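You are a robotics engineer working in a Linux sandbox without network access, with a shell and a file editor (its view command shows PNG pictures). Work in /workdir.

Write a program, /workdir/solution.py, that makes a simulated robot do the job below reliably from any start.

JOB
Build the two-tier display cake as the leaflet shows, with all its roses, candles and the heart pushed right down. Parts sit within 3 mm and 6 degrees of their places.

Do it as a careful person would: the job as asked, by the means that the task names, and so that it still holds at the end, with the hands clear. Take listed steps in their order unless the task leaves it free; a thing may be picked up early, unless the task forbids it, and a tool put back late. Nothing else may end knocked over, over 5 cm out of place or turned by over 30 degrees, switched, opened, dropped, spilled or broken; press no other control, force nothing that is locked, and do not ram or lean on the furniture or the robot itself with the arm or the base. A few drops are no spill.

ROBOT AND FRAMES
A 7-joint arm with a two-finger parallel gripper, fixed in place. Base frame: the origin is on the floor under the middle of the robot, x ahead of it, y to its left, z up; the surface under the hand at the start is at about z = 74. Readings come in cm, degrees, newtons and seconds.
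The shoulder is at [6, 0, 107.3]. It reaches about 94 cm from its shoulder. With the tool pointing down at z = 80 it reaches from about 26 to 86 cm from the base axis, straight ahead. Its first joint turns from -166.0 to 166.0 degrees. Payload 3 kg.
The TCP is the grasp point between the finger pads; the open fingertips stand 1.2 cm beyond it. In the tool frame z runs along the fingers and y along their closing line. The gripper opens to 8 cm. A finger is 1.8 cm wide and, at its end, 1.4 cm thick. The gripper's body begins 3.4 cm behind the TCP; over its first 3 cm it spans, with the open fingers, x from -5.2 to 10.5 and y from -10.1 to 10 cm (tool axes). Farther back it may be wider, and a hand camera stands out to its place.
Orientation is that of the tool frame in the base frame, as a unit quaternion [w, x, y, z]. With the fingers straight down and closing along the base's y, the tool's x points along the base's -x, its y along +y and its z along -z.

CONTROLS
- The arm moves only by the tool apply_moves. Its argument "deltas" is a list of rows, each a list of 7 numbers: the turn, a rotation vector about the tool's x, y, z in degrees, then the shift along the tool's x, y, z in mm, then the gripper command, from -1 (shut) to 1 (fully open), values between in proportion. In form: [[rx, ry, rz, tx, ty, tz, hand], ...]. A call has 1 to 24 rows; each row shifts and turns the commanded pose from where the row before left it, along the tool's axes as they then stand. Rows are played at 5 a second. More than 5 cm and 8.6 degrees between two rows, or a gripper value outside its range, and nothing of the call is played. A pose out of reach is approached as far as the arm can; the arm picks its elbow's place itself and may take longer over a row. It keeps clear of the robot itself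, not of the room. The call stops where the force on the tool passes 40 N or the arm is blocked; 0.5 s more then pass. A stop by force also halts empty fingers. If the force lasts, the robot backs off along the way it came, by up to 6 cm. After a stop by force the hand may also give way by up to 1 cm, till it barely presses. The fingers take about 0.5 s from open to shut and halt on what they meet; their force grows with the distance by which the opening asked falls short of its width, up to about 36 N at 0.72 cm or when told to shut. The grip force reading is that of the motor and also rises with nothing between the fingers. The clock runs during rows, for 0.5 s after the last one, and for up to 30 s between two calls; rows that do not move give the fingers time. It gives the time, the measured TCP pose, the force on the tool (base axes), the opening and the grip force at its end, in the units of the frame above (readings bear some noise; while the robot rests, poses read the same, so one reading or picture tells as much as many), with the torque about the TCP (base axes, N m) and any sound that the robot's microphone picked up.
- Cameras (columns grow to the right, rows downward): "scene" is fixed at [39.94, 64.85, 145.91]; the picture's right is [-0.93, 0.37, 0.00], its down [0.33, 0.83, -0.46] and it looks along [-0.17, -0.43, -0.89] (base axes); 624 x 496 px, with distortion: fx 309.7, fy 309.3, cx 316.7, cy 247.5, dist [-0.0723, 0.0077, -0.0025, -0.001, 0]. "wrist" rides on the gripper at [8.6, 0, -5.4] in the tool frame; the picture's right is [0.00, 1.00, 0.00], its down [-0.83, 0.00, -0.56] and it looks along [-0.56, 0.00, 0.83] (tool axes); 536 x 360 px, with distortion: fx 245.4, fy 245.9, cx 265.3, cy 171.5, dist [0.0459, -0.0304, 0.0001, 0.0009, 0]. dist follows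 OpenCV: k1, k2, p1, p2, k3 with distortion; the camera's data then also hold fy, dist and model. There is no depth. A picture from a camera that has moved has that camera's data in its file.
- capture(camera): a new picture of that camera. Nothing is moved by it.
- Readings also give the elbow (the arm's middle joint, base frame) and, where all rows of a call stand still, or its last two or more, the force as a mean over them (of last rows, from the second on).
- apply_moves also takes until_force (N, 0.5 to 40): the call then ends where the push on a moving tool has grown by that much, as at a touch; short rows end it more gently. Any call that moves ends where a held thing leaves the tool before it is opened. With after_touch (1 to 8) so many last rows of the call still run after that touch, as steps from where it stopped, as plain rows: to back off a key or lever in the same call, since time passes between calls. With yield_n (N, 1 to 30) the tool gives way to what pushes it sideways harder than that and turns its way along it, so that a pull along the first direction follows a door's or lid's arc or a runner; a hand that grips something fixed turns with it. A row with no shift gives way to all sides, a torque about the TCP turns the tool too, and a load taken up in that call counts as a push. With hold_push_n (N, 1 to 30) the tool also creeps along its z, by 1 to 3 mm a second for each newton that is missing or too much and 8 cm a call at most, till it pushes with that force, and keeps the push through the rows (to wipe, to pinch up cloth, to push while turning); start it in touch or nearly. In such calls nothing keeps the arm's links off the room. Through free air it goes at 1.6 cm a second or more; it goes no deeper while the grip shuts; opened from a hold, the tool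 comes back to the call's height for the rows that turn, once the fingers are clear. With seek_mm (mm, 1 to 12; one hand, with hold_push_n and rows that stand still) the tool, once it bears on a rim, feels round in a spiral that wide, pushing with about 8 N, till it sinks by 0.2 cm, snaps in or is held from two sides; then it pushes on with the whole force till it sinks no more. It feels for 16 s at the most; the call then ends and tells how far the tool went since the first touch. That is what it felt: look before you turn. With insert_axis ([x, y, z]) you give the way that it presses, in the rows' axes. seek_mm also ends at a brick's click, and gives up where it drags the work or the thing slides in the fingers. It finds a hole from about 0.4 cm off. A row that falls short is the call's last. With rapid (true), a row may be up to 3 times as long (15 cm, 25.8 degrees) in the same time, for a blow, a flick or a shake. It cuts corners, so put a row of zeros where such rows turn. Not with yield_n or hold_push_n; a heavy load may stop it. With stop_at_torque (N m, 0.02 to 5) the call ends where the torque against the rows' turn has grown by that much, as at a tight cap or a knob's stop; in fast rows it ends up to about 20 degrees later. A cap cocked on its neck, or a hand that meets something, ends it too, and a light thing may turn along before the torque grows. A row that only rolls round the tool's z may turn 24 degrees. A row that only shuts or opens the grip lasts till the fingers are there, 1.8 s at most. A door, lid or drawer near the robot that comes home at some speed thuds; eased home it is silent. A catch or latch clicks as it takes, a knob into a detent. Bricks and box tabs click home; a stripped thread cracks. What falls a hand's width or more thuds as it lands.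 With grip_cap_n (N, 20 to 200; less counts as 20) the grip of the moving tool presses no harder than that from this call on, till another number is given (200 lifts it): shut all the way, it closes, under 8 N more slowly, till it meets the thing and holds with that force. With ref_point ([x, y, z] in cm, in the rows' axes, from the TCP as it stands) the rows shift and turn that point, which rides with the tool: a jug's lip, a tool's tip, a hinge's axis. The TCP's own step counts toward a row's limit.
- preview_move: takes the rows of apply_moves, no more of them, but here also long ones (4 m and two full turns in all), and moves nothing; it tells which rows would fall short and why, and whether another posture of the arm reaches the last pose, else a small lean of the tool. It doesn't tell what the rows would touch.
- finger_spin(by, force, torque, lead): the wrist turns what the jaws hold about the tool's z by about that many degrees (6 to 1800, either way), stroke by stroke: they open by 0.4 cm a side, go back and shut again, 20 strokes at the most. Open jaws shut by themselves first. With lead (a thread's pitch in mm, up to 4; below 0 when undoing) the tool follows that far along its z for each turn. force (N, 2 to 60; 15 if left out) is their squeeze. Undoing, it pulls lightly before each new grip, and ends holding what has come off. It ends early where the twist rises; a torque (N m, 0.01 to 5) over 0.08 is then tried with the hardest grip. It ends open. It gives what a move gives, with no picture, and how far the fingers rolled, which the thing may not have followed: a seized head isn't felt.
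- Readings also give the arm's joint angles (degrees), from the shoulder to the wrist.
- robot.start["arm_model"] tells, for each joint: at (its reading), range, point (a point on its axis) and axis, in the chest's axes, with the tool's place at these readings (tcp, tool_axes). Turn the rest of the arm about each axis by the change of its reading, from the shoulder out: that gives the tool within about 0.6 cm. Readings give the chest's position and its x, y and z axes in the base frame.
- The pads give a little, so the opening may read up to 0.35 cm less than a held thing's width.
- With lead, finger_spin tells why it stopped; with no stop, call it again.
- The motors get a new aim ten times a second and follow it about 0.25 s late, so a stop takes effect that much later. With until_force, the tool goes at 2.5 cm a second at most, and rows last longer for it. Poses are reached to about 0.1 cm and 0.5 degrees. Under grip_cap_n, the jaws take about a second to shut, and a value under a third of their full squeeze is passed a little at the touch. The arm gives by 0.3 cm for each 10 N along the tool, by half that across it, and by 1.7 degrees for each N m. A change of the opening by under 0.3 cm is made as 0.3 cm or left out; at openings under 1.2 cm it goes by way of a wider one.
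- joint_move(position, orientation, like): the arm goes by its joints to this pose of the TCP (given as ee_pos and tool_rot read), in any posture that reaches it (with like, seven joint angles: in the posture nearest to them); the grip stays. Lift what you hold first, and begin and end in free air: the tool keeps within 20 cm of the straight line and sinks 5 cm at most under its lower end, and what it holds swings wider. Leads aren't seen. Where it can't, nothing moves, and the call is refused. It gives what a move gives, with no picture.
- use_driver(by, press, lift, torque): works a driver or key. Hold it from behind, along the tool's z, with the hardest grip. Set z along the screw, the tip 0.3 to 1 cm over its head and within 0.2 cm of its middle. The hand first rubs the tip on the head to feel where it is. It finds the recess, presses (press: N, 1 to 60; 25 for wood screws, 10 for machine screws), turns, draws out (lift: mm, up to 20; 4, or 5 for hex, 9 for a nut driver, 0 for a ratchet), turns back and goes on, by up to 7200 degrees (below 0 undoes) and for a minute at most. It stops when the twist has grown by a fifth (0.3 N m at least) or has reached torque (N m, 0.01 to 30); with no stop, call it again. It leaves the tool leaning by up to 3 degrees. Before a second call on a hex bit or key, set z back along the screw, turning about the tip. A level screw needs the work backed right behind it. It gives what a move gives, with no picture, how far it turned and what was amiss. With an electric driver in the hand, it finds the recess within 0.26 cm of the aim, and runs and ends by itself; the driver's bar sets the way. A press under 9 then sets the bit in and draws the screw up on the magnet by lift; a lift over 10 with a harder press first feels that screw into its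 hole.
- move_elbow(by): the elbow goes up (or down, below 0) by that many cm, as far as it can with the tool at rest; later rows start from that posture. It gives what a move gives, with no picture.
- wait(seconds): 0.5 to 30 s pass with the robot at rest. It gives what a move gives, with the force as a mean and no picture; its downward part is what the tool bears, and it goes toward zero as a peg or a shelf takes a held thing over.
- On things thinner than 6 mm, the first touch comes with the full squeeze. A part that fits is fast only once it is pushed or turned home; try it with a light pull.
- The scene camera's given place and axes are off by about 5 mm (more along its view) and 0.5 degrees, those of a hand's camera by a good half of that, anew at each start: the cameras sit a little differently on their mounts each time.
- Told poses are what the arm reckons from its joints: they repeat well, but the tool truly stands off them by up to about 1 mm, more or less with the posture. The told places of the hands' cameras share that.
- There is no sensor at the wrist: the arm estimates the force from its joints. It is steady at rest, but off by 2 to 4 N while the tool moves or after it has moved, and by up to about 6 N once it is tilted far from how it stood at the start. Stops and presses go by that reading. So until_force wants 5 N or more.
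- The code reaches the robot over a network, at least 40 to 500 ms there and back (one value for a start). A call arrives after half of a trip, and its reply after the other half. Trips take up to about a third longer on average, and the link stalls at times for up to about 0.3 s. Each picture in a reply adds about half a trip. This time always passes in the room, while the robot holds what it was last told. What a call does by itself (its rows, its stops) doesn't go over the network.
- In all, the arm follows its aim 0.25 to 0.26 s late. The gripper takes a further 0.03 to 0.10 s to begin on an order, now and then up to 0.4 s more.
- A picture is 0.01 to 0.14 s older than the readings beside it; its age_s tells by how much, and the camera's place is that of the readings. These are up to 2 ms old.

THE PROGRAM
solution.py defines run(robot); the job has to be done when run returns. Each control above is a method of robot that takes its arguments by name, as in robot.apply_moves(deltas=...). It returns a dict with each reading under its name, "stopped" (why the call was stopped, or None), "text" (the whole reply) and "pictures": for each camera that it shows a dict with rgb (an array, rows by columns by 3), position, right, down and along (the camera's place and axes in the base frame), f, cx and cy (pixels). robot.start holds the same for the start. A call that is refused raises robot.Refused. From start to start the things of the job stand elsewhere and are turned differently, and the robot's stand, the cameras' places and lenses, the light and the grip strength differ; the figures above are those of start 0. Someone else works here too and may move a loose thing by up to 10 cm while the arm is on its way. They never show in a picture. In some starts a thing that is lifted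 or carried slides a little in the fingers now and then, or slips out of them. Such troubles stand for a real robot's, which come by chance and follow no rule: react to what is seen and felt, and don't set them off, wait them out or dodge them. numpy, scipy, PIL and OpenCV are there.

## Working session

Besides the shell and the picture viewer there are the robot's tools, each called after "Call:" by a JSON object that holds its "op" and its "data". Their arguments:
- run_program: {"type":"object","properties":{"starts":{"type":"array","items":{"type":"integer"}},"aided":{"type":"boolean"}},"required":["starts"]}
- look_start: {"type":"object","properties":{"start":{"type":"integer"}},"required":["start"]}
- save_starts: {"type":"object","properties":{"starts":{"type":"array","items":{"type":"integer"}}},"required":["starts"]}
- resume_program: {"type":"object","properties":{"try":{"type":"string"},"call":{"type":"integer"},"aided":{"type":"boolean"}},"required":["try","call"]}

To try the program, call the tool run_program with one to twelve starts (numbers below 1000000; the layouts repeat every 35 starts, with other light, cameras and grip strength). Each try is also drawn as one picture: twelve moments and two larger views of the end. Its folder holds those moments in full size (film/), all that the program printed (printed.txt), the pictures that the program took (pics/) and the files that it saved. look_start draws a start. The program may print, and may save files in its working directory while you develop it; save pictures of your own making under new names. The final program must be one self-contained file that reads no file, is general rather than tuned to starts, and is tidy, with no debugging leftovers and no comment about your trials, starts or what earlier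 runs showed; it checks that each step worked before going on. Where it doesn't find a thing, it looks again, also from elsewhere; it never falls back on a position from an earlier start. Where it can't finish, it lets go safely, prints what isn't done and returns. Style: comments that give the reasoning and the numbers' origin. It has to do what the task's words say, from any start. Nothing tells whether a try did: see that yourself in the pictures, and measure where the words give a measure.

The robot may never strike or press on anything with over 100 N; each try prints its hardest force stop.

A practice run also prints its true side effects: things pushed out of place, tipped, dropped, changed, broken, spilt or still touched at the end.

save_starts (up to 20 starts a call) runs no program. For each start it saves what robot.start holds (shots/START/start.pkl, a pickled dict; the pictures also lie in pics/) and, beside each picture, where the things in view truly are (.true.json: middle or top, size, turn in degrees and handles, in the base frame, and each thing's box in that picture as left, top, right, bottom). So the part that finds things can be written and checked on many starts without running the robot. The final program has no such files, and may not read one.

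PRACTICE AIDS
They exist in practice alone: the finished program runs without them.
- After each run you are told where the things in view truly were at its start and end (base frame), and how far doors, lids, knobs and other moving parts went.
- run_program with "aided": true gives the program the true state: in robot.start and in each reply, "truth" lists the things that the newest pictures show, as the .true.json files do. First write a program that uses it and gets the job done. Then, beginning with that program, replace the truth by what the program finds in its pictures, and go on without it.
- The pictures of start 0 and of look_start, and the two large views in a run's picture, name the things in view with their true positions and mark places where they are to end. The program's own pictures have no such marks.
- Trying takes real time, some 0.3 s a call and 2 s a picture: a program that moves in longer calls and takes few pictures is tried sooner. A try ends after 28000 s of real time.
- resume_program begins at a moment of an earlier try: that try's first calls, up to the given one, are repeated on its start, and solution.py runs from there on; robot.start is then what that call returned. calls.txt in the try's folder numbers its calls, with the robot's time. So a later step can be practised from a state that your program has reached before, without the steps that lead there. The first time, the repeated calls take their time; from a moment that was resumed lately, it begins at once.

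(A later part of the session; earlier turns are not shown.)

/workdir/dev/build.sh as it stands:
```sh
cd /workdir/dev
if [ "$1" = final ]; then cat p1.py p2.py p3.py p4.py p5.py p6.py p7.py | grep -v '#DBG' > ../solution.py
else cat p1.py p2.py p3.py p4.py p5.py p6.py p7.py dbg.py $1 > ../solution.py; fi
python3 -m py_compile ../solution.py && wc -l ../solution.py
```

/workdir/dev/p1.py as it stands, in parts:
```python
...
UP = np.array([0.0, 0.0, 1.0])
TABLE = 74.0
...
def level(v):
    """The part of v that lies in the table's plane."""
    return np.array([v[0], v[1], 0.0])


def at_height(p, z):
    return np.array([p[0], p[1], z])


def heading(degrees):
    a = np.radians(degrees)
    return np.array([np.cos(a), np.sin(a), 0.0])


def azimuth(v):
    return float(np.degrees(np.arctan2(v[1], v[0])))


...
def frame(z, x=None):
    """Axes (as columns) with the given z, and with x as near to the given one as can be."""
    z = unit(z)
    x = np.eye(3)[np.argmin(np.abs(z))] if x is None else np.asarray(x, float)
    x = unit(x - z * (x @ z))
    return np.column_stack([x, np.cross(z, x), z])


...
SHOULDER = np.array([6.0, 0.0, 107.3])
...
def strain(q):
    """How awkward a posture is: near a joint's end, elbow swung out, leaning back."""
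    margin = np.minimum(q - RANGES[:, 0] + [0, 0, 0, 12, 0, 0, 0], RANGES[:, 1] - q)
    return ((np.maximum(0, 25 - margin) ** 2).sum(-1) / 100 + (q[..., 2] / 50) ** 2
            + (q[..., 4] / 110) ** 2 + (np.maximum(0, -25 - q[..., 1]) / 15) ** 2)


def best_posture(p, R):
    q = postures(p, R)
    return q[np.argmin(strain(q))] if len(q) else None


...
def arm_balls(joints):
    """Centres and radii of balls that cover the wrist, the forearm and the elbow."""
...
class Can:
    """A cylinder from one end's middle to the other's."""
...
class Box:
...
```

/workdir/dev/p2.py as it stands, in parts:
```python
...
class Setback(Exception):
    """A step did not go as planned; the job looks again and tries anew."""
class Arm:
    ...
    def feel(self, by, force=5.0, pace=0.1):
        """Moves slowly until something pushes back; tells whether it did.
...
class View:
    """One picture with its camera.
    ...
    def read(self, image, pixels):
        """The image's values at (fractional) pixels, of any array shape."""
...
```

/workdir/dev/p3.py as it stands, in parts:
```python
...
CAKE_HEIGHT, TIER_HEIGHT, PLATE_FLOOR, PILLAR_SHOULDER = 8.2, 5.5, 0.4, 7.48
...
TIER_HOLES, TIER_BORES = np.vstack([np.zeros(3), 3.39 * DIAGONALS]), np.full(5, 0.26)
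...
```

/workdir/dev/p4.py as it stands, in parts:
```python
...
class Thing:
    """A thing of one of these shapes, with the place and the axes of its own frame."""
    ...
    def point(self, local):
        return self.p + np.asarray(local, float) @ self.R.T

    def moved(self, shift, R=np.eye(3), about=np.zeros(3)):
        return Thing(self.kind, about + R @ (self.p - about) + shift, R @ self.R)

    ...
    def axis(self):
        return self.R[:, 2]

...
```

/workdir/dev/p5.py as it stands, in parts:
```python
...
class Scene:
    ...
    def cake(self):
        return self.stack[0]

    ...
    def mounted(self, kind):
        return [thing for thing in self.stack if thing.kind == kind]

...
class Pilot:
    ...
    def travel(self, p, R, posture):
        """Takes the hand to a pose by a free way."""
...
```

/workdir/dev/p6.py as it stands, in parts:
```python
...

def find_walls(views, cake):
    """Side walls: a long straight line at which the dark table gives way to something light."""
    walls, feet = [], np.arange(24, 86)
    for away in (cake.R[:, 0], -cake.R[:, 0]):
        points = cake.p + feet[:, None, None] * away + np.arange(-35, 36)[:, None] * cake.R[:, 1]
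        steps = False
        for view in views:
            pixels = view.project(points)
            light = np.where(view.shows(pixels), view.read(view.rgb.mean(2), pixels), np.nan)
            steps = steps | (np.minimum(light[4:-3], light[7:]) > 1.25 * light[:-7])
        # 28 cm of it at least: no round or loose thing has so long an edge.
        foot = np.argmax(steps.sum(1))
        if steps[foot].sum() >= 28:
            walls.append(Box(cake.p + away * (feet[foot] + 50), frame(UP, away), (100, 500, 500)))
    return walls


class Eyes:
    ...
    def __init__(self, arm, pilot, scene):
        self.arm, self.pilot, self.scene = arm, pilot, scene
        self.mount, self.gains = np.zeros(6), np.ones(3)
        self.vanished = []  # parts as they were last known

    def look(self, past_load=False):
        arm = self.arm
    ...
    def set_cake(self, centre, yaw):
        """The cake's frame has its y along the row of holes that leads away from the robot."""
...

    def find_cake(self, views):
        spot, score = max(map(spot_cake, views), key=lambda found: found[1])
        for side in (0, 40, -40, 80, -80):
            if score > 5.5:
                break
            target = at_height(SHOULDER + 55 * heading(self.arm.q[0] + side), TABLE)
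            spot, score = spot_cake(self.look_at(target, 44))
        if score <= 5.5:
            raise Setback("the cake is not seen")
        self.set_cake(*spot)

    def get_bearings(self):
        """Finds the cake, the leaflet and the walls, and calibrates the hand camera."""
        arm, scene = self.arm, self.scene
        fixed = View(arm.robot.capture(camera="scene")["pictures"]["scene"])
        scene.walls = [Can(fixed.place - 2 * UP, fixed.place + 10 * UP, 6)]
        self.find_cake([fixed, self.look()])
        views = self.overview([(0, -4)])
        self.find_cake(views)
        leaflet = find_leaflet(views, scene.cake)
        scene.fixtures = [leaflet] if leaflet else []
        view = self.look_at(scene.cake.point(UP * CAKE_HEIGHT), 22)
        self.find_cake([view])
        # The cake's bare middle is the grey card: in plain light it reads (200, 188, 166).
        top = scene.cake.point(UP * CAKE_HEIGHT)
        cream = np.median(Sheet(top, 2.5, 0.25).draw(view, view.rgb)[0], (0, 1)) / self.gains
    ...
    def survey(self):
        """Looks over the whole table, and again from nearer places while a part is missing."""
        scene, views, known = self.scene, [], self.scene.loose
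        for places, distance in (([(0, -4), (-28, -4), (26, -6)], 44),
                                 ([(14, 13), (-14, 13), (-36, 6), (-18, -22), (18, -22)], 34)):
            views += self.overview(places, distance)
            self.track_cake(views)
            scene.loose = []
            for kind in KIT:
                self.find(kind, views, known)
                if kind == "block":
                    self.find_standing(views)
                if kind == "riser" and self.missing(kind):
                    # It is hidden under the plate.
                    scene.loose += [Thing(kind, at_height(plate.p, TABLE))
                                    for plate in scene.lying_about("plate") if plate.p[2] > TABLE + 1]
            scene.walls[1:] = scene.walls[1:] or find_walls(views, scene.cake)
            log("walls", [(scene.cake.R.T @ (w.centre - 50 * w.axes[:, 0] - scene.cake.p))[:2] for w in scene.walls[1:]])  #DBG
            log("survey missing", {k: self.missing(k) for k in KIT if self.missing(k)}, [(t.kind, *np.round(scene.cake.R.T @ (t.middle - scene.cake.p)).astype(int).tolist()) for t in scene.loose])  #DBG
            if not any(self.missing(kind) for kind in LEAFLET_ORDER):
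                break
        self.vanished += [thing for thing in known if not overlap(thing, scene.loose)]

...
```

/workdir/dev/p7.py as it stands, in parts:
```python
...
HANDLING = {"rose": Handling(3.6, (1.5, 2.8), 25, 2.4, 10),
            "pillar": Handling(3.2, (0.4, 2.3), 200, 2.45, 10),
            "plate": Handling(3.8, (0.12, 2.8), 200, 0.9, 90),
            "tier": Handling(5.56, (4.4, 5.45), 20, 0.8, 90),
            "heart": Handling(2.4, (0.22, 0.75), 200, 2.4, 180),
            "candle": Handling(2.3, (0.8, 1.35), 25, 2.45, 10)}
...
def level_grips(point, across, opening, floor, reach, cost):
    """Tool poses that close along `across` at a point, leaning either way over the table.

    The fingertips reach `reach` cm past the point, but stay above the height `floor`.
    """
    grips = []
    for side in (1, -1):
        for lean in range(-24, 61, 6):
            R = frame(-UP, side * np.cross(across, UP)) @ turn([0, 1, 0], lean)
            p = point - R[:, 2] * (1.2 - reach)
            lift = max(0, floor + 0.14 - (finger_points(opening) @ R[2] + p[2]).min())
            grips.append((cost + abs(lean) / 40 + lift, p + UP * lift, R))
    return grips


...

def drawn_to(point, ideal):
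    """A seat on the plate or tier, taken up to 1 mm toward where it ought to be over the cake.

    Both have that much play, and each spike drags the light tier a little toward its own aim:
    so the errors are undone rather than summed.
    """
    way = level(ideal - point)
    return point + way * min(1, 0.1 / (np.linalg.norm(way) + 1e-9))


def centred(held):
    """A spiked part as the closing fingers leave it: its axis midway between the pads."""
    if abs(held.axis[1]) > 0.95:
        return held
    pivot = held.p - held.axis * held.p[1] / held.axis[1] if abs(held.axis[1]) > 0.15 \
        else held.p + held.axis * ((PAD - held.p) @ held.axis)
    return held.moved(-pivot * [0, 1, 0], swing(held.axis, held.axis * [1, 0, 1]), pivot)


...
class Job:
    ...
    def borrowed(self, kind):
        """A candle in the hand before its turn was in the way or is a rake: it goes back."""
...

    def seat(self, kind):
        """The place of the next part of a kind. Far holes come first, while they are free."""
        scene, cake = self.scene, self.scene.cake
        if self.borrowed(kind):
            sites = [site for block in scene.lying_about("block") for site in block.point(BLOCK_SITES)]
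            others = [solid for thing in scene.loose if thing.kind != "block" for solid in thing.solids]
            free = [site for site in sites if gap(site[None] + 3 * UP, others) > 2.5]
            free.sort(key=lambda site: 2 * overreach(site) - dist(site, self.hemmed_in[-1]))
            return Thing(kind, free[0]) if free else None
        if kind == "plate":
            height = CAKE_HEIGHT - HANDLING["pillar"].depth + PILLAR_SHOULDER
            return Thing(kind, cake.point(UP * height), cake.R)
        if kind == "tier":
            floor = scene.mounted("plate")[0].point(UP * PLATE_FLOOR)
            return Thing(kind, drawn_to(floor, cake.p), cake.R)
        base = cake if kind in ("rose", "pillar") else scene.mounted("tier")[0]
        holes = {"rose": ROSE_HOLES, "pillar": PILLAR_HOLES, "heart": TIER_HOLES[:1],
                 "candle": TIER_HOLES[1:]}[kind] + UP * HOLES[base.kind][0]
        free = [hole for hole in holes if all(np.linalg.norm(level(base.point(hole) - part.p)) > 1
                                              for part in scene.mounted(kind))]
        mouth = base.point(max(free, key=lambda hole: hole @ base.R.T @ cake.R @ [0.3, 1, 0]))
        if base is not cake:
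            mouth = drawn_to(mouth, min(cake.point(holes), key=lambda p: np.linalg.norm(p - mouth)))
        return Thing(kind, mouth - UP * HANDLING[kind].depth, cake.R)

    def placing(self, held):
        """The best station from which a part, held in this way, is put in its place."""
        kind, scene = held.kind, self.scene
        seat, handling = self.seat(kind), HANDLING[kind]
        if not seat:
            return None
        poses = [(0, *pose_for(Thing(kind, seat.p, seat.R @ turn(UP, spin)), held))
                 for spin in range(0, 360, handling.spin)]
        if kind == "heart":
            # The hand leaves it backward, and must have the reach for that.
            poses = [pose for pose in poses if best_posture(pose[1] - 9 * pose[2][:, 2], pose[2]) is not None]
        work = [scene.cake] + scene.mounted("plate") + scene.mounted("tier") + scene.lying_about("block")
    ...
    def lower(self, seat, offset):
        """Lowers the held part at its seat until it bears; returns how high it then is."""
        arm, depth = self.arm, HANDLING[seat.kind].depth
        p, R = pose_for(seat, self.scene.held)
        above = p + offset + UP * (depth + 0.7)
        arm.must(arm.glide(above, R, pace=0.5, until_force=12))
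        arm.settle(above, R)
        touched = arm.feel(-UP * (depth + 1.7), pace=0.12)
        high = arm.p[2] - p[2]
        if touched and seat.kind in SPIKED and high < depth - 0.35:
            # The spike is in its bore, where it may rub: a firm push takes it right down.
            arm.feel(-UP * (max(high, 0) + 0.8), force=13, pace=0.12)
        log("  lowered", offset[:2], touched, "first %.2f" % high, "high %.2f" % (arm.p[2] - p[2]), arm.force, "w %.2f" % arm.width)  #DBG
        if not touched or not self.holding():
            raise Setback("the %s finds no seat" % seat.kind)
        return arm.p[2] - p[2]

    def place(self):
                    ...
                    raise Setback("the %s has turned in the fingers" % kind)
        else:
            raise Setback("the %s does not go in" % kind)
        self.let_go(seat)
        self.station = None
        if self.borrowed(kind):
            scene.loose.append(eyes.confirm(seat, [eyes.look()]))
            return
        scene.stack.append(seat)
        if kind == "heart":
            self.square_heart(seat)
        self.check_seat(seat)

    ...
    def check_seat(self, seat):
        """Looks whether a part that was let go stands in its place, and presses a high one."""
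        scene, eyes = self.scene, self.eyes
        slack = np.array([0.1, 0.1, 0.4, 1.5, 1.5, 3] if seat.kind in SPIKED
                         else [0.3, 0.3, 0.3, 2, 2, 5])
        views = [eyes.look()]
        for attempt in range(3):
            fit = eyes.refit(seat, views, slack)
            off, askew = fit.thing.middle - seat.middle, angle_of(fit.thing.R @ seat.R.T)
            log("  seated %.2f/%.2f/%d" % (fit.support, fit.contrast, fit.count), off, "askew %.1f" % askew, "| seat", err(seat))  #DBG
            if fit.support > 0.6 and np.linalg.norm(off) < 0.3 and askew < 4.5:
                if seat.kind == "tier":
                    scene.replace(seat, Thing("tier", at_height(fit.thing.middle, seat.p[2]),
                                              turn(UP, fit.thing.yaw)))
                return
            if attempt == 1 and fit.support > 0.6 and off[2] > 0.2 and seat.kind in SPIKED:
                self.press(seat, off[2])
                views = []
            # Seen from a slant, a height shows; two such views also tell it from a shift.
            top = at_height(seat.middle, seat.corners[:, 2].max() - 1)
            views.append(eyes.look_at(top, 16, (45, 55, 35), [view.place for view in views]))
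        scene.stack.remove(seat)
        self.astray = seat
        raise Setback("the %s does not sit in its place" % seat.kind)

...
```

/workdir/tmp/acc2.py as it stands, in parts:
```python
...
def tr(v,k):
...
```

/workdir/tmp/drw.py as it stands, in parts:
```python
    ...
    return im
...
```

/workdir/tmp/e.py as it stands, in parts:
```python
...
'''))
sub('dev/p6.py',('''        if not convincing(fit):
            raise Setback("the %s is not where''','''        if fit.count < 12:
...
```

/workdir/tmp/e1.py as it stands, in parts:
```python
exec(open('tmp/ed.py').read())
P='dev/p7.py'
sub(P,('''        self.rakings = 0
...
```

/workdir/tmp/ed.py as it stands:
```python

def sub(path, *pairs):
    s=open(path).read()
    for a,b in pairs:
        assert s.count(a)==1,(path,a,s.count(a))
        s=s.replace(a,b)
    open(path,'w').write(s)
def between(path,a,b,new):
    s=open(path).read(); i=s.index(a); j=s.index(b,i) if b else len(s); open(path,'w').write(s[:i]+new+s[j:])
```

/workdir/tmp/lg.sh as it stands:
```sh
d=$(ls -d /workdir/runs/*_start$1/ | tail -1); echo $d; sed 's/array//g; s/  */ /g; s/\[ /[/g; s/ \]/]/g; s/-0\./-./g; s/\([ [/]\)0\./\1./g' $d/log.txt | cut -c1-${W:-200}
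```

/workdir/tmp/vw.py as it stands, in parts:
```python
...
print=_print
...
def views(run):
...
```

```bash
cd /workdir; cat > tmp/e2.py <<'E'
exec(open('tmp/ed.py').read())
P='dev/p6.py'
between(P,'''    def find_cake(self, views):''','''    def get_bearings(self):''','''    def fixed_view(self):
        return View(self.arm.robot.capture(camera="scene")["pictures"]["scene"])

    def find_cake(self, views):
        """Takes the cake from the best of some views, in which six of its eight holes must show."""
        spot, score = max(map(spot_cake, views), key=lambda found: found[1])
        ahead = azimuth(spot[0] if score > 3.5 else self.arm.p)
        for side in (0, 35, -35, 70, -70):
            if score > 5.5:
                break
            # The room is not known yet: the hand stays near the base, and its camera looks out.
            out = heading(ahead + side)
            p, R = at_height(34 * out, TABLE + 42), frame(-UP, -out)
            if best_posture(p, R) is not None:
                self.pilot.travel(p, R, best_posture(p, R))
                spot, score = max(map(spot_cake, (self.look(), self.fixed_view())),
                                  key=lambda found: found[1])
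        if score <= 5.5:
            raise Setback("the cake is not seen")
        self.set_cake(*spot)

''')
sub(P,('''        fixed = View(arm.robot.capture(camera="scene")["pictures"]["scene"])
        scene.walls = [Can(fixed.place - 2 * UP, fixed.place + 10 * UP, 6)]
        self.find_cake([fixed, self.look()])
''','''        fixed = self.fixed_view()
        scene.walls = [Can(fixed.place - 2 * UP, fixed.place + 10 * UP, 6)]
        self.find_cake([fixed, self.look()])
        # Until the walls have been seen, the arm keeps to the width that the kit is spread over.
        scene.walls += [wall(scene.cake, side, 54) for side in (1, -1)]
'''),
('''            scene.walls[1:] = scene.walls[1:] or find_walls(views, scene.cake)
''','''            self.side_walls = self.side_walls or find_walls(views, scene.cake)
            scene.walls[1:] = self.side_walls or scene.walls[1:]
'''),
('''        self.vanished = []  # parts as they were last known
''','''        self.vanished = []  # parts as they were last known
        self.side_walls = []
'''),
('''def find_walls(views, cake):''','''def wall(cake, side, distance):
    away = side * cake.R[:, 0]
    return Box(cake.p + away * (distance + 50), frame(UP, away), (100, 500, 500))


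def find_walls(views, cake):'''),
('''    for away in (cake.R[:, 0], -cake.R[:, 0]):
        points = cake.p + feet[:, None, None] * away + np.arange(-35, 36)[:, None] * cake.R[:, 1]
''','''    for side in (1, -1):
        points = cake.point([[(side * foot, y, 0) for y in range(-35, 36)] for foot in feet])
'''),
('''            walls.append(Box(cake.p + away * (feet[foot] + 50), frame(UP, away), (100, 500, 500)))
''','''            walls.append(wall(cake, side, feet[foot]))
'''))
P='dev/p7.py'
between(P,'''def drawn_to(point, ideal):''','''def centred(held):''','''def at_most(length, vector):
    return vector * min(1, length / (np.linalg.norm(vector) + 1e-9))


''')
sub(P,('''            floor = scene.mounted("plate")[0].point(UP * PLATE_FLOOR)
            return Thing(kind, drawn_to(floor, cake.p), cake.R)
''','''            # Its ring leaves it 1.7 mm of play, of which 1 mm makes up for a plate off centre.
            floor = scene.mounted("plate")[0].point(UP * PLATE_FLOOR)
            return Thing(kind, floor + at_most(0.1, level(cake.p - floor)), cake.R)
'''),
('''        if base is not cake:
            mouth = drawn_to(mouth, min(cake.point(holes), key=lambda p: np.linalg.norm(p - mouth)))
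        return Thing(kind, mouth - UP * HANDLING[kind].depth, cake.R)
''','''        return Thing(kind, mouth - UP * HANDLING[kind].depth, cake.R)

    def pull(self, seat):
        """How far a spike, on its way into the light tier, is to draw that toward the cake's axis.

        The play of plate and tier adds up to over 3 mm. The spike has some play in its bore
        too, and gives in the fingers, so it goes 40 % farther than the tier has to.
        """
        if seat.kind not in ("heart", "candle") or self.borrowed(seat.kind):
            return np.zeros(3)
        ways = [level(ideal - seat.p) for ideal in self.scene.cake.point(TIER_HOLES)]
        return at_most(0.22, 1.4 * min(ways, key=np.linalg.norm))
'''),
('''        touched = arm.feel(-UP * (depth + 1.7), pace=0.12)
''','''        # Aimed 1 cm beyond the seat.
        way = self.pull(seat) - UP * (depth + 0.7)
        touched = arm.feel(way * (depth + 1.7) / (depth + 0.7), pace=0.12)
'''),
('''        scene.stack.append(seat)
        if kind == "heart":
''','''        seat = seat.moved(self.pull(seat) / 1.4)
        scene.stack.append(seat)
        if kind == "heart":
'''),
('''            if fit.support > 0.6 and np.linalg.norm(off) < 0.3 and askew < 4.5:
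''','''            # What stands straight at the right height, so near its place, can only be in it.
            if fit.support > 0.6 and -0.35 < off[2] < 0.25 and np.hypot(*off[:2]) < 0.4 and askew < 4.5:
'''))
E
python3 tmp/e2.py && bash dev/build.sh && cat > tmp/q3.py <<'E'
exec(open('/workdir/tmp/vw.py').read().split("if __name__")[0])
V=views('040_start19'); w=find_walls(V[8:12],V[11].sc.cake); print([V[11].sc.cake.R.T@(x.centre-50*x.axes[:,0]-V[11].sc.cake.p) for x in w])
for a in (-110,-40,0,60,130):
    out=heading(a); p,R=at_height(34*out,TABLE+42),frame(-UP,-out); q=best_posture(p,R); print(a,q,strain(q), np.max(np.linalg.norm(arm_balls(q)[0][:,:2],axis=1)+arm_balls(q)[1]))
E
OMP_NUM_THREADS=1 python3 tmp/q3.py
```

```text
2581 ../solution.py
[array([-58.,   0.,   0.])]
-110 [-116.96  -35.39   -1.55  139.17   -0.92   76.22   -8.  ] 0.48115569930486635 39.49999999999999
-40 [-48.35 -48.82   0.64 147.46   0.49  81.35  -8.  ] 2.5212260857166813 39.49999999999999
0 [  1.58 -52.22  -1.12 149.2   -0.89  83.02   1.  ] 3.295125283313883 39.49999999999999
60 [ 70.37 -45.23  -0.64 145.47  -0.46  79.76  10.  ] 1.8192054337700307 39.5
130 [137.11 -32.28  -0.15 136.92  -0.08  75.36   7.  ] 0.23586477975476194 39.5
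```

```bash
cd /workdir; python3 - <<'E'
exec(open('tmp/ed.py').read())
sub('dev/p6.py',('p, R = at_height(34 * out, TABLE + 42), frame(-UP, -out)','p, R = at_height(SHOULDER + 33 * out, TABLE + 40), frame(-UP, -out)'))
E
bash dev/build.sh; cat > tmp/q3.py <<'E'
exec(open('/workdir/tmp/vw.py').read().split("if __name__")[0])
for a in (-110,-40,0,60,90):
    out=heading(a); p,R=at_height(SHOULDER+33*out,TABLE+40),frame(-UP,-out); q=best_posture(p,R); print(a,q,strain(q), np.max(arm_balls(q)[0][:,1]+arm_balls(q)[1]))
E
OMP_NUM_THREADS=1 python3 tmp/q3.py
```

```text
2581 ../solution.py
-110 [-108.17  -42.08   -1.46  146.5    -1.01   75.57    1.  ] 1.2968182262015806 24.36922413023781
-40 [-38.17 -42.08  -1.46 146.5   -1.01  75.57   1.  ] 1.2968182262015853 19.13650158659723
0 [  1.83 -42.08  -1.46 146.5   -1.01  75.57   1.  ] 1.2968182262015853 12.345352689446642
60 [ 61.83 -42.08  -1.46 146.5   -1.01  75.57   1.  ] 1.2968182262015853 34.078838324886476
90 [ 91.83 -42.08  -1.46 146.5   -1.01  75.57   1.  ] 1.2968182262015853 38.5
```

Call:
{"op": "run_program", "data": {"starts": [19,23,21,26,28,29,30,31], "aided": true}}

```text
start 19: the program ran to its end; ended at 1040 s after 519 calls; force stops 0; side effects: none; picture: runs/041_start19/film.png
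truly, at the start (base frame, cm): cake pillar middle [53.0, 33.0, 75.1], turned 0.0 degrees; sugar rose middle [50.0, -24.5, 76.7], turned -109.0 degrees; cake pillar middle [45.2, 6.1, 75.1], turned -54.0 degrees; sugar rose middle [48.3, -29.4, 76.7], turned -109.0 degrees; cake pillar middle [43.3, -5.4, 75.1], turned 152.0 degrees; sugar rose middle [46.6, -34.3, 76.7], turned -109.0 degrees; cake pillar middle [44.1, 20.7, 75.1], turned -153.0 degrees; sugar rose middle [54.9, -26.2, 76.7], turned -109.0 degrees; separator plate middle [68.7, 25.6, 77.6], turned -75.0 degrees; top tier middle [74.6, 9.6, 76.7], turned -91.0 degrees; heart topper middle [44.6, -15.0, 74.6], turned -61.0 degrees; cake candle middle [53.2, -31.1, 78.9], turned -109.0 degrees; cake candle middle [51.5, -36.0, 78.9], turned -109.0 degrees; cake candle middle [59.8, -28.0, 78.9], turned -109.0 degrees; cake candle middle [58.1, -32.9, 78.9], turned -109.0 degrees; decoration block middle [53.2, -31.1, 75.5], turned -109.0 degrees
truly, at the end (base frame, cm): cake pillar middle [59.2, -12.4, 83.9], turned 8.0 degrees; cake pillar middle [59.3, -3.6, 83.9], turned -135.0 degrees; sugar rose middle [63.7, -15.8, 81.9], turned 30.0 degrees; cake pillar middle [68.0, -12.4, 83.9], turned -134.0 degrees; sugar rose middle [55.8, -8.0, 81.9], turned 140.0 degrees; separator plate middle [63.7, -8.0, 87.8], turned 180.0 degrees; top tier middle [63.7, -8.0, 90.3], turned 179.0 degrees; heart topper middle [63.8, -8.0, 95.5], turned 89.0 degrees; cake candle middle [61.4, -5.6, 95.0], turned -90.0 degrees; cake candle middle [66.1, -10.5, 95.0], turned 0.0 degrees; cake candle middle [66.2, -5.6, 95.0], turned -101.0 degrees; cake candle middle [61.3, -10.3, 95.0], turned 141.0 degrees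; display cake middle [63.6, -8.0, 78.1], turned -90.0 degrees; pillar block middle [54.6, 16.5, 75.5], turned -90.0 degrees; decoration block middle [53.2, -31.1, 75.5], turned -109.0 degrees
The cake is built. | 1x the pillar is not where it was.
VERDICT ro2 0.07 t0 | pi3 0.06 t0 | pl1 0.07 t0 y0 | ti1 0.08 t0 y-1 | he1 0.17 t0 y-1 | ca4 0.17 t0

start 23: the program ran to its end; ended at 1263 s after 673 calls; force stops 0; side effects: none; picture: runs/041_start23/film.png
truly, at the start (base frame, cm): cake pillar middle [40.7, 37.5, 75.1], turned -99.0 degrees; sugar rose middle [50.6, -12.2, 76.7], turned -76.0 degrees; cake pillar middle [47.0, 45.1, 75.1], turned 133.0 degrees; sugar rose middle [51.8, -17.2, 76.7], turned -76.0 degrees; cake pillar middle [78.8, 8.6, 75.4], turned 115.0 degrees; sugar rose middle [53.1, -22.3, 76.7], turned -76.0 degrees; cake pillar middle [44.4, 22.5, 75.1], turned 54.0 degrees; sugar rose middle [55.6, -10.9, 76.7], turned -76.0 degrees; separator plate middle [69.9, 40.1, 77.6], turned -66.0 degrees; top tier middle [75.3, 23.8, 76.7], turned -90.0 degrees; heart topper middle [78.1, -7.4, 74.6], turned -138.0 degrees; cake candle middle [56.9, -16.0, 78.9], turned -76.0 degrees; cake candle middle [58.2, -21.0, 78.9], turned -76.0 degrees; cake candle middle [60.6, -9.6, 78.9], turned -76.0 degrees; cake candle middle [61.9, -14.7, 78.9], turned -76.0 degrees; pillar block middle [54.6, 31.5, 75.5], turned -90.0 degrees
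truly, at the end (base frame, cm): cake pillar middle [68.1, 2.6, 83.9], turned -121.0 degrees; sugar rose middle [63.6, -0.8, 81.9], turned 124.0 degrees; cake pillar middle [59.3, 11.4, 83.9], turned -119.0 degrees; cake pillar middle [59.2, 2.7, 83.9], turned 151.0 degrees; sugar rose middle [55.9, 7.1, 81.9], turned 123.0 degrees; separator plate middle [63.7, 7.1, 87.8], turned 180.0 degrees; top tier middle [63.7, 7.2, 90.3], turned 178.0 degrees; heart topper middle [63.7, 7.2, 95.5], turned 88.0 degrees; cake candle middle [61.2, 4.8, 95.0], turned 52.0 degrees; cake candle middle [61.3, 9.7, 95.0], turned 134.0 degrees; cake candle middle [66.2, 9.5, 95.0], turned 59.0 degrees; cake candle middle [66.0, 4.8, 95.0], turned 11.0 degrees; display cake middle [63.6, 7.0, 78.1], turned -90.0 degrees; pillar block middle [54.6, 31.5, 75.5], turned -90.0 degrees; decoration block middle [57.0, -15.8, 75.5], turned -76.0 degrees
The cake is built. | 2x the pillar is not where it was.
VERDICT ro2 0.05 t0 | pi3 0.08 t0 | pl1 0.09 t0 y0 | ti1 0.19 t0 y-2 | he1 0.19 t0 y-2 | ca4 0.27 t0

start 21: the program ran to its end; ended at 868 s after 471 calls; force stops 0; side effects: none; picture: runs/041_start21/film.png
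truly, at the start (base frame, cm): cake pillar middle [20.0, 40.9, 75.1], turned 3.0 degrees; sugar rose middle [73.0, 23.7, 76.7], turned -58.0 degrees; cake pillar middle [34.2, 40.0, 75.1], turned 58.0 degrees; sugar rose middle [75.7, 19.3, 76.7], turned -58.0 degrees; cake pillar middle [16.4, 53.5, 75.1], turned 0.0 degrees; sugar rose middle [78.5, 14.9, 76.7], turned -58.0 degrees; cake pillar middle [24.8, 28.6, 75.1], turned 31.0 degrees; sugar rose middle [77.4, 26.4, 76.7], turned -58.0 degrees; separator plate middle [45.8, 72.5, 77.6], turned -30.0 degrees; top tier middle [54.1, 59.5, 76.7], turned -45.0 degrees; heart topper middle [59.4, 6.1, 74.6], turned 95.0 degrees; cake candle middle [80.1, 22.0, 78.9], turned -58.0 degrees; cake candle middle [82.9, 17.6, 78.9], turned -58.0 degrees; cake candle middle [81.8, 29.2, 78.9], turned -58.0 degrees; cake candle middle [84.5, 24.8, 78.9], turned -58.0 degrees; pillar block middle [34.0, 50.3, 75.5], turned -45.0 degrees
truly, at the end (base frame, cm): cake pillar middle [57.8, 33.1, 83.9], turned -135.0 degrees; cake pillar middle [51.6, 39.3, 83.9], turned -113.0 degrees; sugar rose middle [52.2, 44.9, 81.9], turned 86.0 degrees; sugar rose middle [63.2, 33.8, 81.9], turned 68.0 degrees; sugar rose middle [52.2, 33.8, 81.9], turned -13.0 degrees; separator plate middle [57.8, 39.4, 87.8], turned -45.0 degrees; top tier middle [57.7, 39.3, 90.3], turned 135.0 degrees; heart topper middle [57.7, 39.3, 95.5], turned 136.0 degrees; cake candle middle [57.7, 42.7, 95.0], turned -122.0 degrees; cake candle middle [61.1, 39.3, 95.0], turned 77.0 degrees; cake candle middle [54.3, 39.3, 95.0], turned -53.0 degrees; cake candle middle [57.7, 36.0, 95.0], turned -34.0 degrees; display cake middle [57.7, 39.3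, 78.1], turned -45.0 degrees; pillar block middle [34.0, 50.3, 75.5], turned -45.0 degrees
The cake is built.
VERDICT ro3 0.06 t0 | pi2 0.07 t0 | pl1 0.10 t0 y0 | ti1 0.07 t0 y0 | he1 0.05 t0 y1 | ca4 0.08 t0

start 26: the program ran to its end; ended at 1043 s after 577 calls; force stops 0; side effects: none; picture: runs/041_start26/film.png
truly, at the start (base frame, cm): cake pillar middle [28.2, 44.6, 75.1], turned 131.0 degrees; sugar rose middle [60.7, 21.6, 76.7], turned -26.0 degrees; cake pillar middle [31.1, 52.8, 75.1], turned 45.0 degrees; sugar rose middle [65.4, 19.3, 76.7], turned -26.0 degrees; cake pillar middle [21.7, 57.9, 75.1], turned 128.0 degrees; sugar rose middle [70.1, 17.1, 76.7], turned -26.0 degrees; cake pillar middle [35.5, 38.3, 75.1], turned -115.0 degrees; sugar rose middle [63.0, 26.3, 76.7], turned -26.0 degrees; separator plate middle [42.3, 79.3, 77.6], turned -43.0 degrees; top tier middle [48.7, 63.4, 76.7], turned -61.0 degrees; heart topper middle [78.5, 35.2, 74.6], turned 177.0 degrees; cake candle middle [67.7, 24.0, 78.9], turned -26.0 degrees; cake candle middle [72.4, 21.7, 78.9], turned -26.0 degrees; cake candle middle [65.3, 30.9, 78.9], turned -26.0 degrees; cake candle middle [69.9, 28.7, 78.9], turned -26.0 degrees; pillar block middle [34.0, 57.3, 75.5], turned -45.0 degrees
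truly, at the end (base frame, cm): cake pillar middle [57.7, 40.2, 83.9], turned -154.0 degrees; sugar rose middle [63.3, 51.9, 81.9], turned -82.0 degrees; cake pillar middle [51.5, 46.5, 83.9], turned -101.0 degrees; sugar rose middle [52.2, 51.9, 81.9], turned -2.0 degrees; sugar rose middle [52.2, 40.9, 81.9], turned 150.0 degrees; cake pillar middle [57.7, 52.6, 83.9], turned 86.0 degrees; sugar rose middle [63.2, 40.8, 81.9], turned -11.0 degrees; separator plate middle [57.8, 46.5, 87.8], turned -46.0 degrees; top tier middle [57.9, 46.4, 90.3], turned -44.0 degrees; heart topper middle [57.9, 46.4, 95.5], turned 135.0 degrees; cake candle middle [57.9, 43.0, 95.0], turned -10.0 degrees; cake candle middle [54.5, 46.3, 95.0], turned -12.0 degrees; cake candle middle [61.2, 46.5, 95.0], turned -159.0 degrees; cake candle middle [57.8, 49.8, 95.0], turned 109.0 degrees; display cake middle [57.7, 46.4, 78.1], turned -45.0 degrees; decoration block middle [67.7, 24.0, 75.5], turned -26.0 degrees
The cake is built.
VERDICT ro4 0.05 t0 | pi3 0.07 t0 | pl1 0.13 t0 y-1 | ti1 0.19 t0 y1 | he1 0.19 t0 y0 | ca4 0.21 t0

start 28: the program ran to its end; ended at 1062 s after 510 calls; force stops 0; side effects: none; picture: runs/041_start28/film.png
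truly, at the start (base frame, cm): cake pillar middle [35.3, 20.5, 75.1], turned 169.0 degrees; sugar rose middle [43.2, -23.1, 76.7], turned -87.0 degrees; cake pillar middle [49.8, 35.6, 75.1], turned -88.0 degrees; sugar rose middle [43.4, -28.3, 76.7], turned -87.0 degrees; cake pillar middle [58.3, 13.6, 75.1], turned -130.0 degrees; sugar rose middle [43.7, -33.5, 76.7], turned -87.0 degrees; cake pillar middle [39.6, 32.7, 75.1], turned 131.0 degrees; sugar rose middle [48.4, -22.9, 76.7], turned -87.0 degrees; separator plate middle [60.6, 29.5, 77.6], turned -66.0 degrees; top tier middle [70.3, 13.8, 76.7], turned -90.0 degrees; heart topper middle [63.5, -36.0, 74.6], turned 139.0 degrees; cake candle middle [48.6, -28.1, 78.9], turned -87.0 degrees; cake candle middle [48.9, -33.3, 78.9], turned -87.0 degrees; cake candle middle [53.6, -22.6, 78.9], turned -87.0 degrees; cake candle middle [53.8, -27.8, 78.9], turned -87.0 degrees; pillar block middle [39.0, 16.2, 75.5], turned -103.0 degrees
truly, at the end (base frame, cm): cake pillar middle [54.2, 1.4, 83.9], turned -14.0 degrees; sugar rose middle [50.9, -3.0, 81.9], turned 123.0 degrees; cake pillar middle [54.2, -7.4, 83.9], turned 153.0 degrees; sugar rose middle [58.7, 4.8, 81.9], turned 44.0 degrees; cake pillar middle [63.0, -7.4, 83.9], turned -120.0 degrees; sugar rose middle [58.6, -10.8, 81.9], turned 104.0 degrees; separator plate middle [58.7, -3.1, 87.8], turned -91.0 degrees; top tier middle [58.7, -3.2, 90.3], turned -179.0 degrees; heart topper middle [58.6, -3.1, 95.5], turned -89.0 degrees; cake candle middle [61.1, -0.7, 95.0], turned -25.0 degrees; cake candle middle [61.0, -5.6, 95.0], turned 63.0 degrees; cake candle middle [56.3, -5.6, 95.0], turned 175.0 degrees; cake candle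 middle [56.3, -0.8, 95.0], turned 153.0 degrees; display cake middle [58.6, -3.0, 78.1], turned -90.0 degrees; pillar block middle [39.0, 16.2, 75.5], turned -103.0 degrees; decoration block middle [48.6, -28.1, 75.5], turned -87.0 degrees
The cake is built. | 1x the arm was stopped: stopped in row 4: t
VERDICT ro3 0.08 t0 | pi3 0.05 t0 | pl1 0.12 t0 y-1 | ti1 0.21 t0 y1 | he1 0.10 t0 y1 | ca4 0.22 t0

start 29: the program ran to its end; ended at 1365 s after 708 calls; force stops 0; side effects: none; picture: runs/041_start29/film.png
truly, at the start (base frame, cm): cake pillar middle [40.8, 29.6, 75.1], turned -98.0 degrees; sugar rose middle [56.5, -14.9, 76.7], turned -101.0 degrees; cake pillar middle [38.9, 20.1, 75.1], turned 164.0 degrees; sugar rose middle [55.5, -20.0, 76.7], turned -101.0 degrees; cake pillar middle [59.2, 20.1, 75.1], turned 10.0 degrees; sugar rose middle [54.5, -25.1, 76.7], turned -101.0 degrees; cake pillar middle [53.4, 19.8, 75.1], turned 0.0 degrees; sugar rose middle [61.6, -15.9, 76.7], turned -101.0 degrees; separator plate middle [64.3, 32.1, 77.6], turned -87.0 degrees; top tier middle [70.3, 18.8, 76.7], turned -90.0 degrees; heart topper middle [36.6, -24.8, 74.6], turned -102.0 degrees; cake candle middle [60.6, -21.0, 78.9], turned -101.0 degrees; cake candle middle [59.6, -26.1, 78.9], turned -101.0 degrees; cake candle middle [66.7, -16.9, 78.9], turned -101.0 degrees; cake candle middle [65.7, -22.0, 78.9], turned -101.0 degrees; decoration block middle [60.6, -21.0, 75.5], turned -101.0 degrees
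truly, at the end (base frame, cm): cake pillar middle [63.0, -2.4, 83.9], turned -102.0 degrees; sugar rose middle [58.6, -5.9, 81.9], turned 128.0 degrees; sugar rose middle [50.8, 2.0, 81.9], turned 29.0 degrees; cake pillar middle [54.2, -2.4, 83.9], turned 157.0 degrees; cake pillar middle [54.2, 6.4, 83.9], turned 12.0 degrees; separator plate middle [58.7, 2.0, 87.8], turned 180.0 degrees; top tier middle [58.6, 1.9, 90.3], turned -179.0 degrees; heart topper middle [58.6, 1.9, 95.5], turned -89.0 degrees; cake candle middle [56.2, 4.2, 95.0], turned -62.0 degrees; cake candle middle [61.0, -0.4, 95.0], turned 120.0 degrees; cake candle middle [60.9, 4.3, 95.0], turned -156.0 degrees; cake candle middle [56.3, -0.6, 95.0], turned 160.0 degrees; display cake middle [58.6, 2.0, 78.1], turned -90.0 degrees; pillar block middle [49.6, 26.5, 75.5], turned -90.0 degrees; decoration block middle [60.5, -21.0, 75.5], turned -102.0 degrees
The cake is built. | 1x the fingers met something above the pill
VERDICT ro2 0.07 t0 | pi3 0.03 t0 | pl1 0.10 t0 y0 | ti1 0.10 t0 y1 | he1 0.08 t0 y1 | ca4 0.21 t0

start 30: the program ran to its end; ended at 1052 s after 584 calls; force stops 0; side effects: none; picture: runs/041_start30/film.png
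truly, at the start (base frame, cm): cake pillar middle [40.7, 21.4, 75.1], turned 155.0 degrees; sugar rose middle [62.9, -24.5, 76.7], turned -70.0 degrees; cake pillar middle [44.1, 12.5, 75.1], turned -74.0 degrees; sugar rose middle [64.6, -29.4, 76.7], turned -70.0 degrees; cake pillar middle [42.4, 38.1, 75.1], turned -127.0 degrees; sugar rose middle [66.4, -34.3, 76.7], turned -70.0 degrees; cake pillar middle [45.1, 1.4, 75.1], turned 17.0 degrees; sugar rose middle [67.8, -22.8, 76.7], turned -70.0 degrees; separator plate middle [71.2, 30.8, 77.6], turned -95.0 degrees; top tier middle [74.4, 14.8, 76.7], turned -95.0 degrees; heart topper middle [41.5, -31.1, 74.6], turned 88.0 degrees; cake candle middle [69.5, -27.7, 78.9], turned -70.0 degrees; cake candle middle [71.3, -32.6, 78.9], turned -70.0 degrees; cake candle middle [72.7, -21.0, 78.9], turned -70.0 degrees; cake candle middle [74.4, -25.9, 78.9], turned -70.0 degrees; display cake middle [63.6, -3.0, 78.1], turned -90.0 degrees
truly, at the end (base frame, cm): cake pillar middle [59.3, -7.4, 83.9], turned 152.0 degrees; sugar rose middle [63.6, -10.8, 81.9], turned 129.0 degrees; cake pillar middle [68.0, -7.4, 83.9], turned -129.0 degrees; sugar rose middle [63.6, 4.7, 81.9], turned 20.0 degrees; cake pillar middle [59.2, 1.3, 83.9], turned 54.0 degrees; sugar rose middle [55.8, -3.0, 81.9], turned 140.0 degrees; separator plate middle [63.7, -3.0, 87.8], turned -179.0 degrees; top tier middle [63.6, -3.0, 90.3], turned -179.0 degrees; heart topper middle [63.6, -3.0, 95.5], turned -88.0 degrees; cake candle middle [61.1, -0.7, 95.0], turned -80.0 degrees; cake candle middle [65.9, -0.6, 95.0], turned -39.0 degrees; cake candle middle [66.0, -5.3, 95.0], turned -19.0 degrees; cake candle middle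 [61.2, -5.5, 95.0], turned 151.0 degrees; display cake middle [63.6, -3.0, 78.1], turned -90.0 degrees; pillar block middle [54.6, 21.5, 75.5], turned -90.0 degrees; decoration block middle [69.5, -27.7, 75.5], turned -70.0 degrees
The cake is built. | 1x the arm was stopped: stopped in row 5: t | 1x the arm was stopped: the held thing left
VERDICT ro3 0.08 t0 | pi3 0.07 t0 | pl1 0.09 t0 y1 | ti1 0.06 t0 y1 | he1 0.03 t0 y2 | ca4 0.13 t0

start 31: the program ran to its end; ended at 983 s after 471 calls; force stops 0; side effects: none; picture: runs/041_start31/film.png
truly, at the start (base frame, cm): cake pillar middle [67.6, 15.9, 75.1], turned -154.0 degrees; sugar rose middle [56.6, -21.4, 76.7], turned -88.0 degrees; cake pillar middle [40.5, 23.9, 75.1], turned -46.0 degrees; sugar rose middle [56.8, -26.6, 76.7], turned -88.0 degrees; cake pillar middle [47.4, -5.2, 75.1], turned -136.0 degrees; sugar rose middle [57.0, -31.8, 76.7], turned -88.0 degrees; cake pillar middle [43.2, 8.7, 75.1], turned -159.0 degrees; sugar rose middle [61.8, -21.2, 76.7], turned -88.0 degrees; separator plate middle [70.2, 32.7, 77.6], turned -68.0 degrees; top tier middle [75.3, 13.8, 76.7], turned -90.0 degrees; heart topper middle [56.3, -41.8, 74.6], turned -46.0 degrees; cake candle middle [62.0, -26.4, 78.9], turned -88.0 degrees; cake candle middle [62.2, -31.6, 78.9], turned -88.0 degrees; cake candle middle [67.0, -21.0, 78.9], turned -88.0 degrees; cake candle middle [67.2, -26.2, 78.9], turned -88.0 degrees; pillar block middle [54.6, 21.5, 75.5], turned -90.0 degrees
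truly, at the end (base frame, cm): cake pillar middle [59.3, -7.4, 83.9], turned 161.0 degrees; cake pillar middle [59.3, 1.4, 83.9], turned 19.0 degrees; sugar rose middle [63.6, -10.8, 81.9], turned 114.0 degrees; cake pillar middle [68.0, -7.4, 83.9], turned -130.0 degrees; sugar rose middle [55.8, -3.0, 81.9], turned 142.0 degrees; separator plate middle [63.7, -3.0, 87.8], turned 180.0 degrees; top tier middle [63.7, -3.1, 90.3], turned 180.0 degrees; heart topper middle [63.7, -3.0, 95.5], turned 90.0 degrees; cake candle middle [61.3, -5.4, 95.0], turned -69.0 degrees; cake candle middle [66.2, -0.7, 95.0], turned -110.0 degrees; cake candle middle [61.4, -0.7, 95.0], turned 72.0 degrees; cake candle middle [66.1, -5.5, 95.0], turned 173.0 degrees; display cake middle [63.6, -3.0, 78.1], turned -90.0 degrees; pillar block middle [54.6, 21.5, 75.5], turned -90.0 degrees; decoration block middle [62.0, -26.4, 75.5], turned -88.0 degrees
The cake is built.
VERDICT ro2 0.03 t0 | pi3 0.06 t0 | pl1 0.06 t0 y0 | ti1 0.12 t0 y0 | he1 0.06 t0 y0 | ca4 0.18 t0
```

```bash
cd /workdir; for n in 28 29 30; do bash tmp/lg.sh $n | grep -B5 -A1 SETBACK | grep -v "^--" | cut -c1-200; done;  OMP_NUM_THREADS=1 python3 tmp/acc2.py 041_start23 041_start26 041_start28; for n in 23 28; do bash tmp/lg.sh $n | sed -n '/fetch heart/,$p' | grep -E "stack|in hand|seated" | sed 's/ kept.*| was//; s/fit e.*//; s/seated .*| //' | cut -c1-170; done
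```

```text
 62/305 pick cost .1 lean 48 tilt 48 camz .65
 63/308 confirm tier .91/.65/140 [.03 .05 .] e[.02 .03 .06] t0/0 y-.1
 63/308 holes 5 [-.02 -.03 -.18] rms .17
 63/313 grip w 4.86 [.08 .04 -.08] [2.2 -.55 4.47]
 63/315 ! apply_moves stopped in row 4: the held thing left the tool; the commanded pose is now the measured one []
 63/315 SETBACK the arm was stopped: stopped in row 4: the held thing left the tool; the commanded pose is now the measured one
 66/323 tier 1.00/.71 1.00/.71 1.00/.70 1.00/.70 1.00/.70
 79/394 ends ['0.64', '0.26']
 79/394 confirm pillar 1.00/.59/114 [-. . -.] e[. .05 .05] t90/90 y-.0
 79/394 re-lay inf 1.5
 79/394 pick cost 1.5 lean 102 tilt 12 camz .21
 80/397 confirm pillar 1.00/.39/149 [-.02 -.1 -.] e[-.01 -.05 .05] t90/90 y-.1
 80/402 SETBACK the fingers met something above the pillar
 83/412 cake .79/.62/500 [-.1 -.07 -.]
 56/291 stack 4 [-.01 .03] turn .10 res .06
 56/291 pick cost .6 lean 28 tilt 29 camz -.22
 57/295 confirm plate .90/.73/135 [.09 -.09 .01] e[.16 -.12 .01] t1/0 y0.1
 57/300 grip w 2.48 [.03 .01 .07] [-.45 1.28 1.06]
 57/302 ! apply_moves stopped in row 5: the held thing left the tool; the commanded pose is now the measured one []
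 57/302 SETBACK the arm was stopped: stopped in row 5: the held thing left the tool; the commanded pose is now the measured one
 60/311 plate 1.00/.78 1.00/.78 1.00/.78 1.00/.78 1.00/.78
 73/374 confirm heart .79/.89/162 [.05 .18 .] e[.03 .01 -.] t93/93 y0.3
 73/374 pick cost .8 lean 47 tilt 46 camz .72
 74/377 confirm heart .83/.86/206 [-.01 .04 .] e[.02 .05 -.] t93/93 y-.2
 74/382 grip w .43 [-.03 .01 .05] [1.2 1. 1.13]
 74/386 ! joint_move the held thing left the tool; the commanded pose is now the measured one ['heard: thud']
 74/386 SETBACK the arm was stopped: the held thing left the tool; the commanded pose is now the measured one
 77/393 heart .88/.72 .88/.72 .87/.71 .87/.71 .86/.72
041_start23
  1 cake 1 [0. 0. 0.]
  101 plate 10 [0.  0.  0.  0.2 0.1 0. ]
  107 tier 11 [0.  0.  0.  0.2 0.1 0.  0.1 0.2 0. ]
  117 heart 12 [ 0.   0.   0.   0.2  0.   0.   0.2 -0.1  0. ]
  123 candle 13 [0.  0.  0.  0.2 0.  0.  0.2 0.  1. ]
  133 candle 15 [0.  0.  0.  0.2 0.  0.  0.1 0.  0. ]
  138 candle 16 [ 0.   0.   0.   0.1  0.1  0.   0.1  0.2 -2. ]
041_start26
  1 cake 1 [0. 0. 0.]
  61 plate 10 [ 0.   0.   0.   0.   0.1 -1. ]
  67 tier 11 [ 0.   0.   0.   0.   0.1 -1.   0.   0.   0. ]
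  82 heart 12 [ 0.   0.   0.   0.   0.1 -1.   0.1  0.   0. ]
  93 candle 14 [ 0.   0.   0.   0.   0.1  0.  -0.1  0.   1. ]
  98 candle 15 [ 0.   0.   0.   0.   0.1 -1.  -0.1  0.   1. ]
  103 candle 16 [ 0.   0.   0.   0.1  0.1 -1.   0.2  0.   1. ]
041_start28
  1 cake 1 [0. 0. 0.]
  60 plate 10 [ 0.   0.   0.   0.  -0.1 -1. ]
  72 tier 11 [ 0.   0.   0.   0.  -0.1 -1.   0.1 -0.1  0. ]
  77 heart 12 [ 0.   0.   0.   0.  -0.1 -1.   0.   0.   0. ]
  88 candle 14 [ 0.   0.   0.   0.   0.  -1.   0.1  0.1 -1. ]
  93 candle 15 [ 0.   0.   0.   0.1  0.  -1.   0.1  0.1 -1. ]
  98 candle 16 [ 0.   0.   0.   0.1 -0.1 -1.   0.1 -0.2  1. ]
115/528 stack 5 [-.01 .02] turn -.05 res .01
116/531 in hand e[.08 .06 -.02] t0/0 y1.0 
118/542 seat e[-.09 .23 -.02] t0/0 y0.7
121/562 stack 2 [.04 -.28] turn -.25 res .00
122/566 in hand e[-.03 .06 .01] t0/1 
123/576 seat e[-.1 -.09 .03] t0/0
126/593 stack 2 [.04 .08] turn .87 res .01
127/597 in hand e[.06 .02 -.03] t0/0 
128/607 seat e[-.18 .01 .03] t0/0
131/626 stack 2 [.07 .07] turn .24 res .02
132/630 in hand e[-.01 .03 -.] t0/0 
133/638 seat e[.06 .13 .03] t0/0
136/656 stack 1 [-.09 -.13] turn .00 res .00
137/658 in hand e[.15 -.02 .01] t0/0 
138/668 seat e[.02 -.27 .03] t0/0
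 75/368 stack 4 [-.04 -.02] turn -.05 res .01
 76/370 in hand e[-.05 -.03 .02] t0/0 y-.2 
 78/381 seat e[.15 -.03 -.02] t0/0 y-.3
 81/399 stack 3 [-.11 .02] turn -.06 res .01
 82/402 in hand e[.07 -.02 -.05] t0/1 
 83/412 seat e[.13 -.04 .03] t0/0
 86/430 stack 1 [-.03 .01] turn .00 res .00
 87/432 in hand e[-. .03 -.03] t0/0 
 88/442 seat e[-.14 -.14 .03] t0/0
 91/461 stack 2 [.18 .14] turn .17 res .03
 92/465 in hand e[.13 -. .] t0/0 
 93/475 seat e[.04 -.11 .03] t0/0
 96/492 stack 2 [-.03 .01] turn .16 res .04
 97/496 in hand e[.04 .04 -.] t1/1 
 98/506 seat e[-.04 .18 .03] t0/0
```

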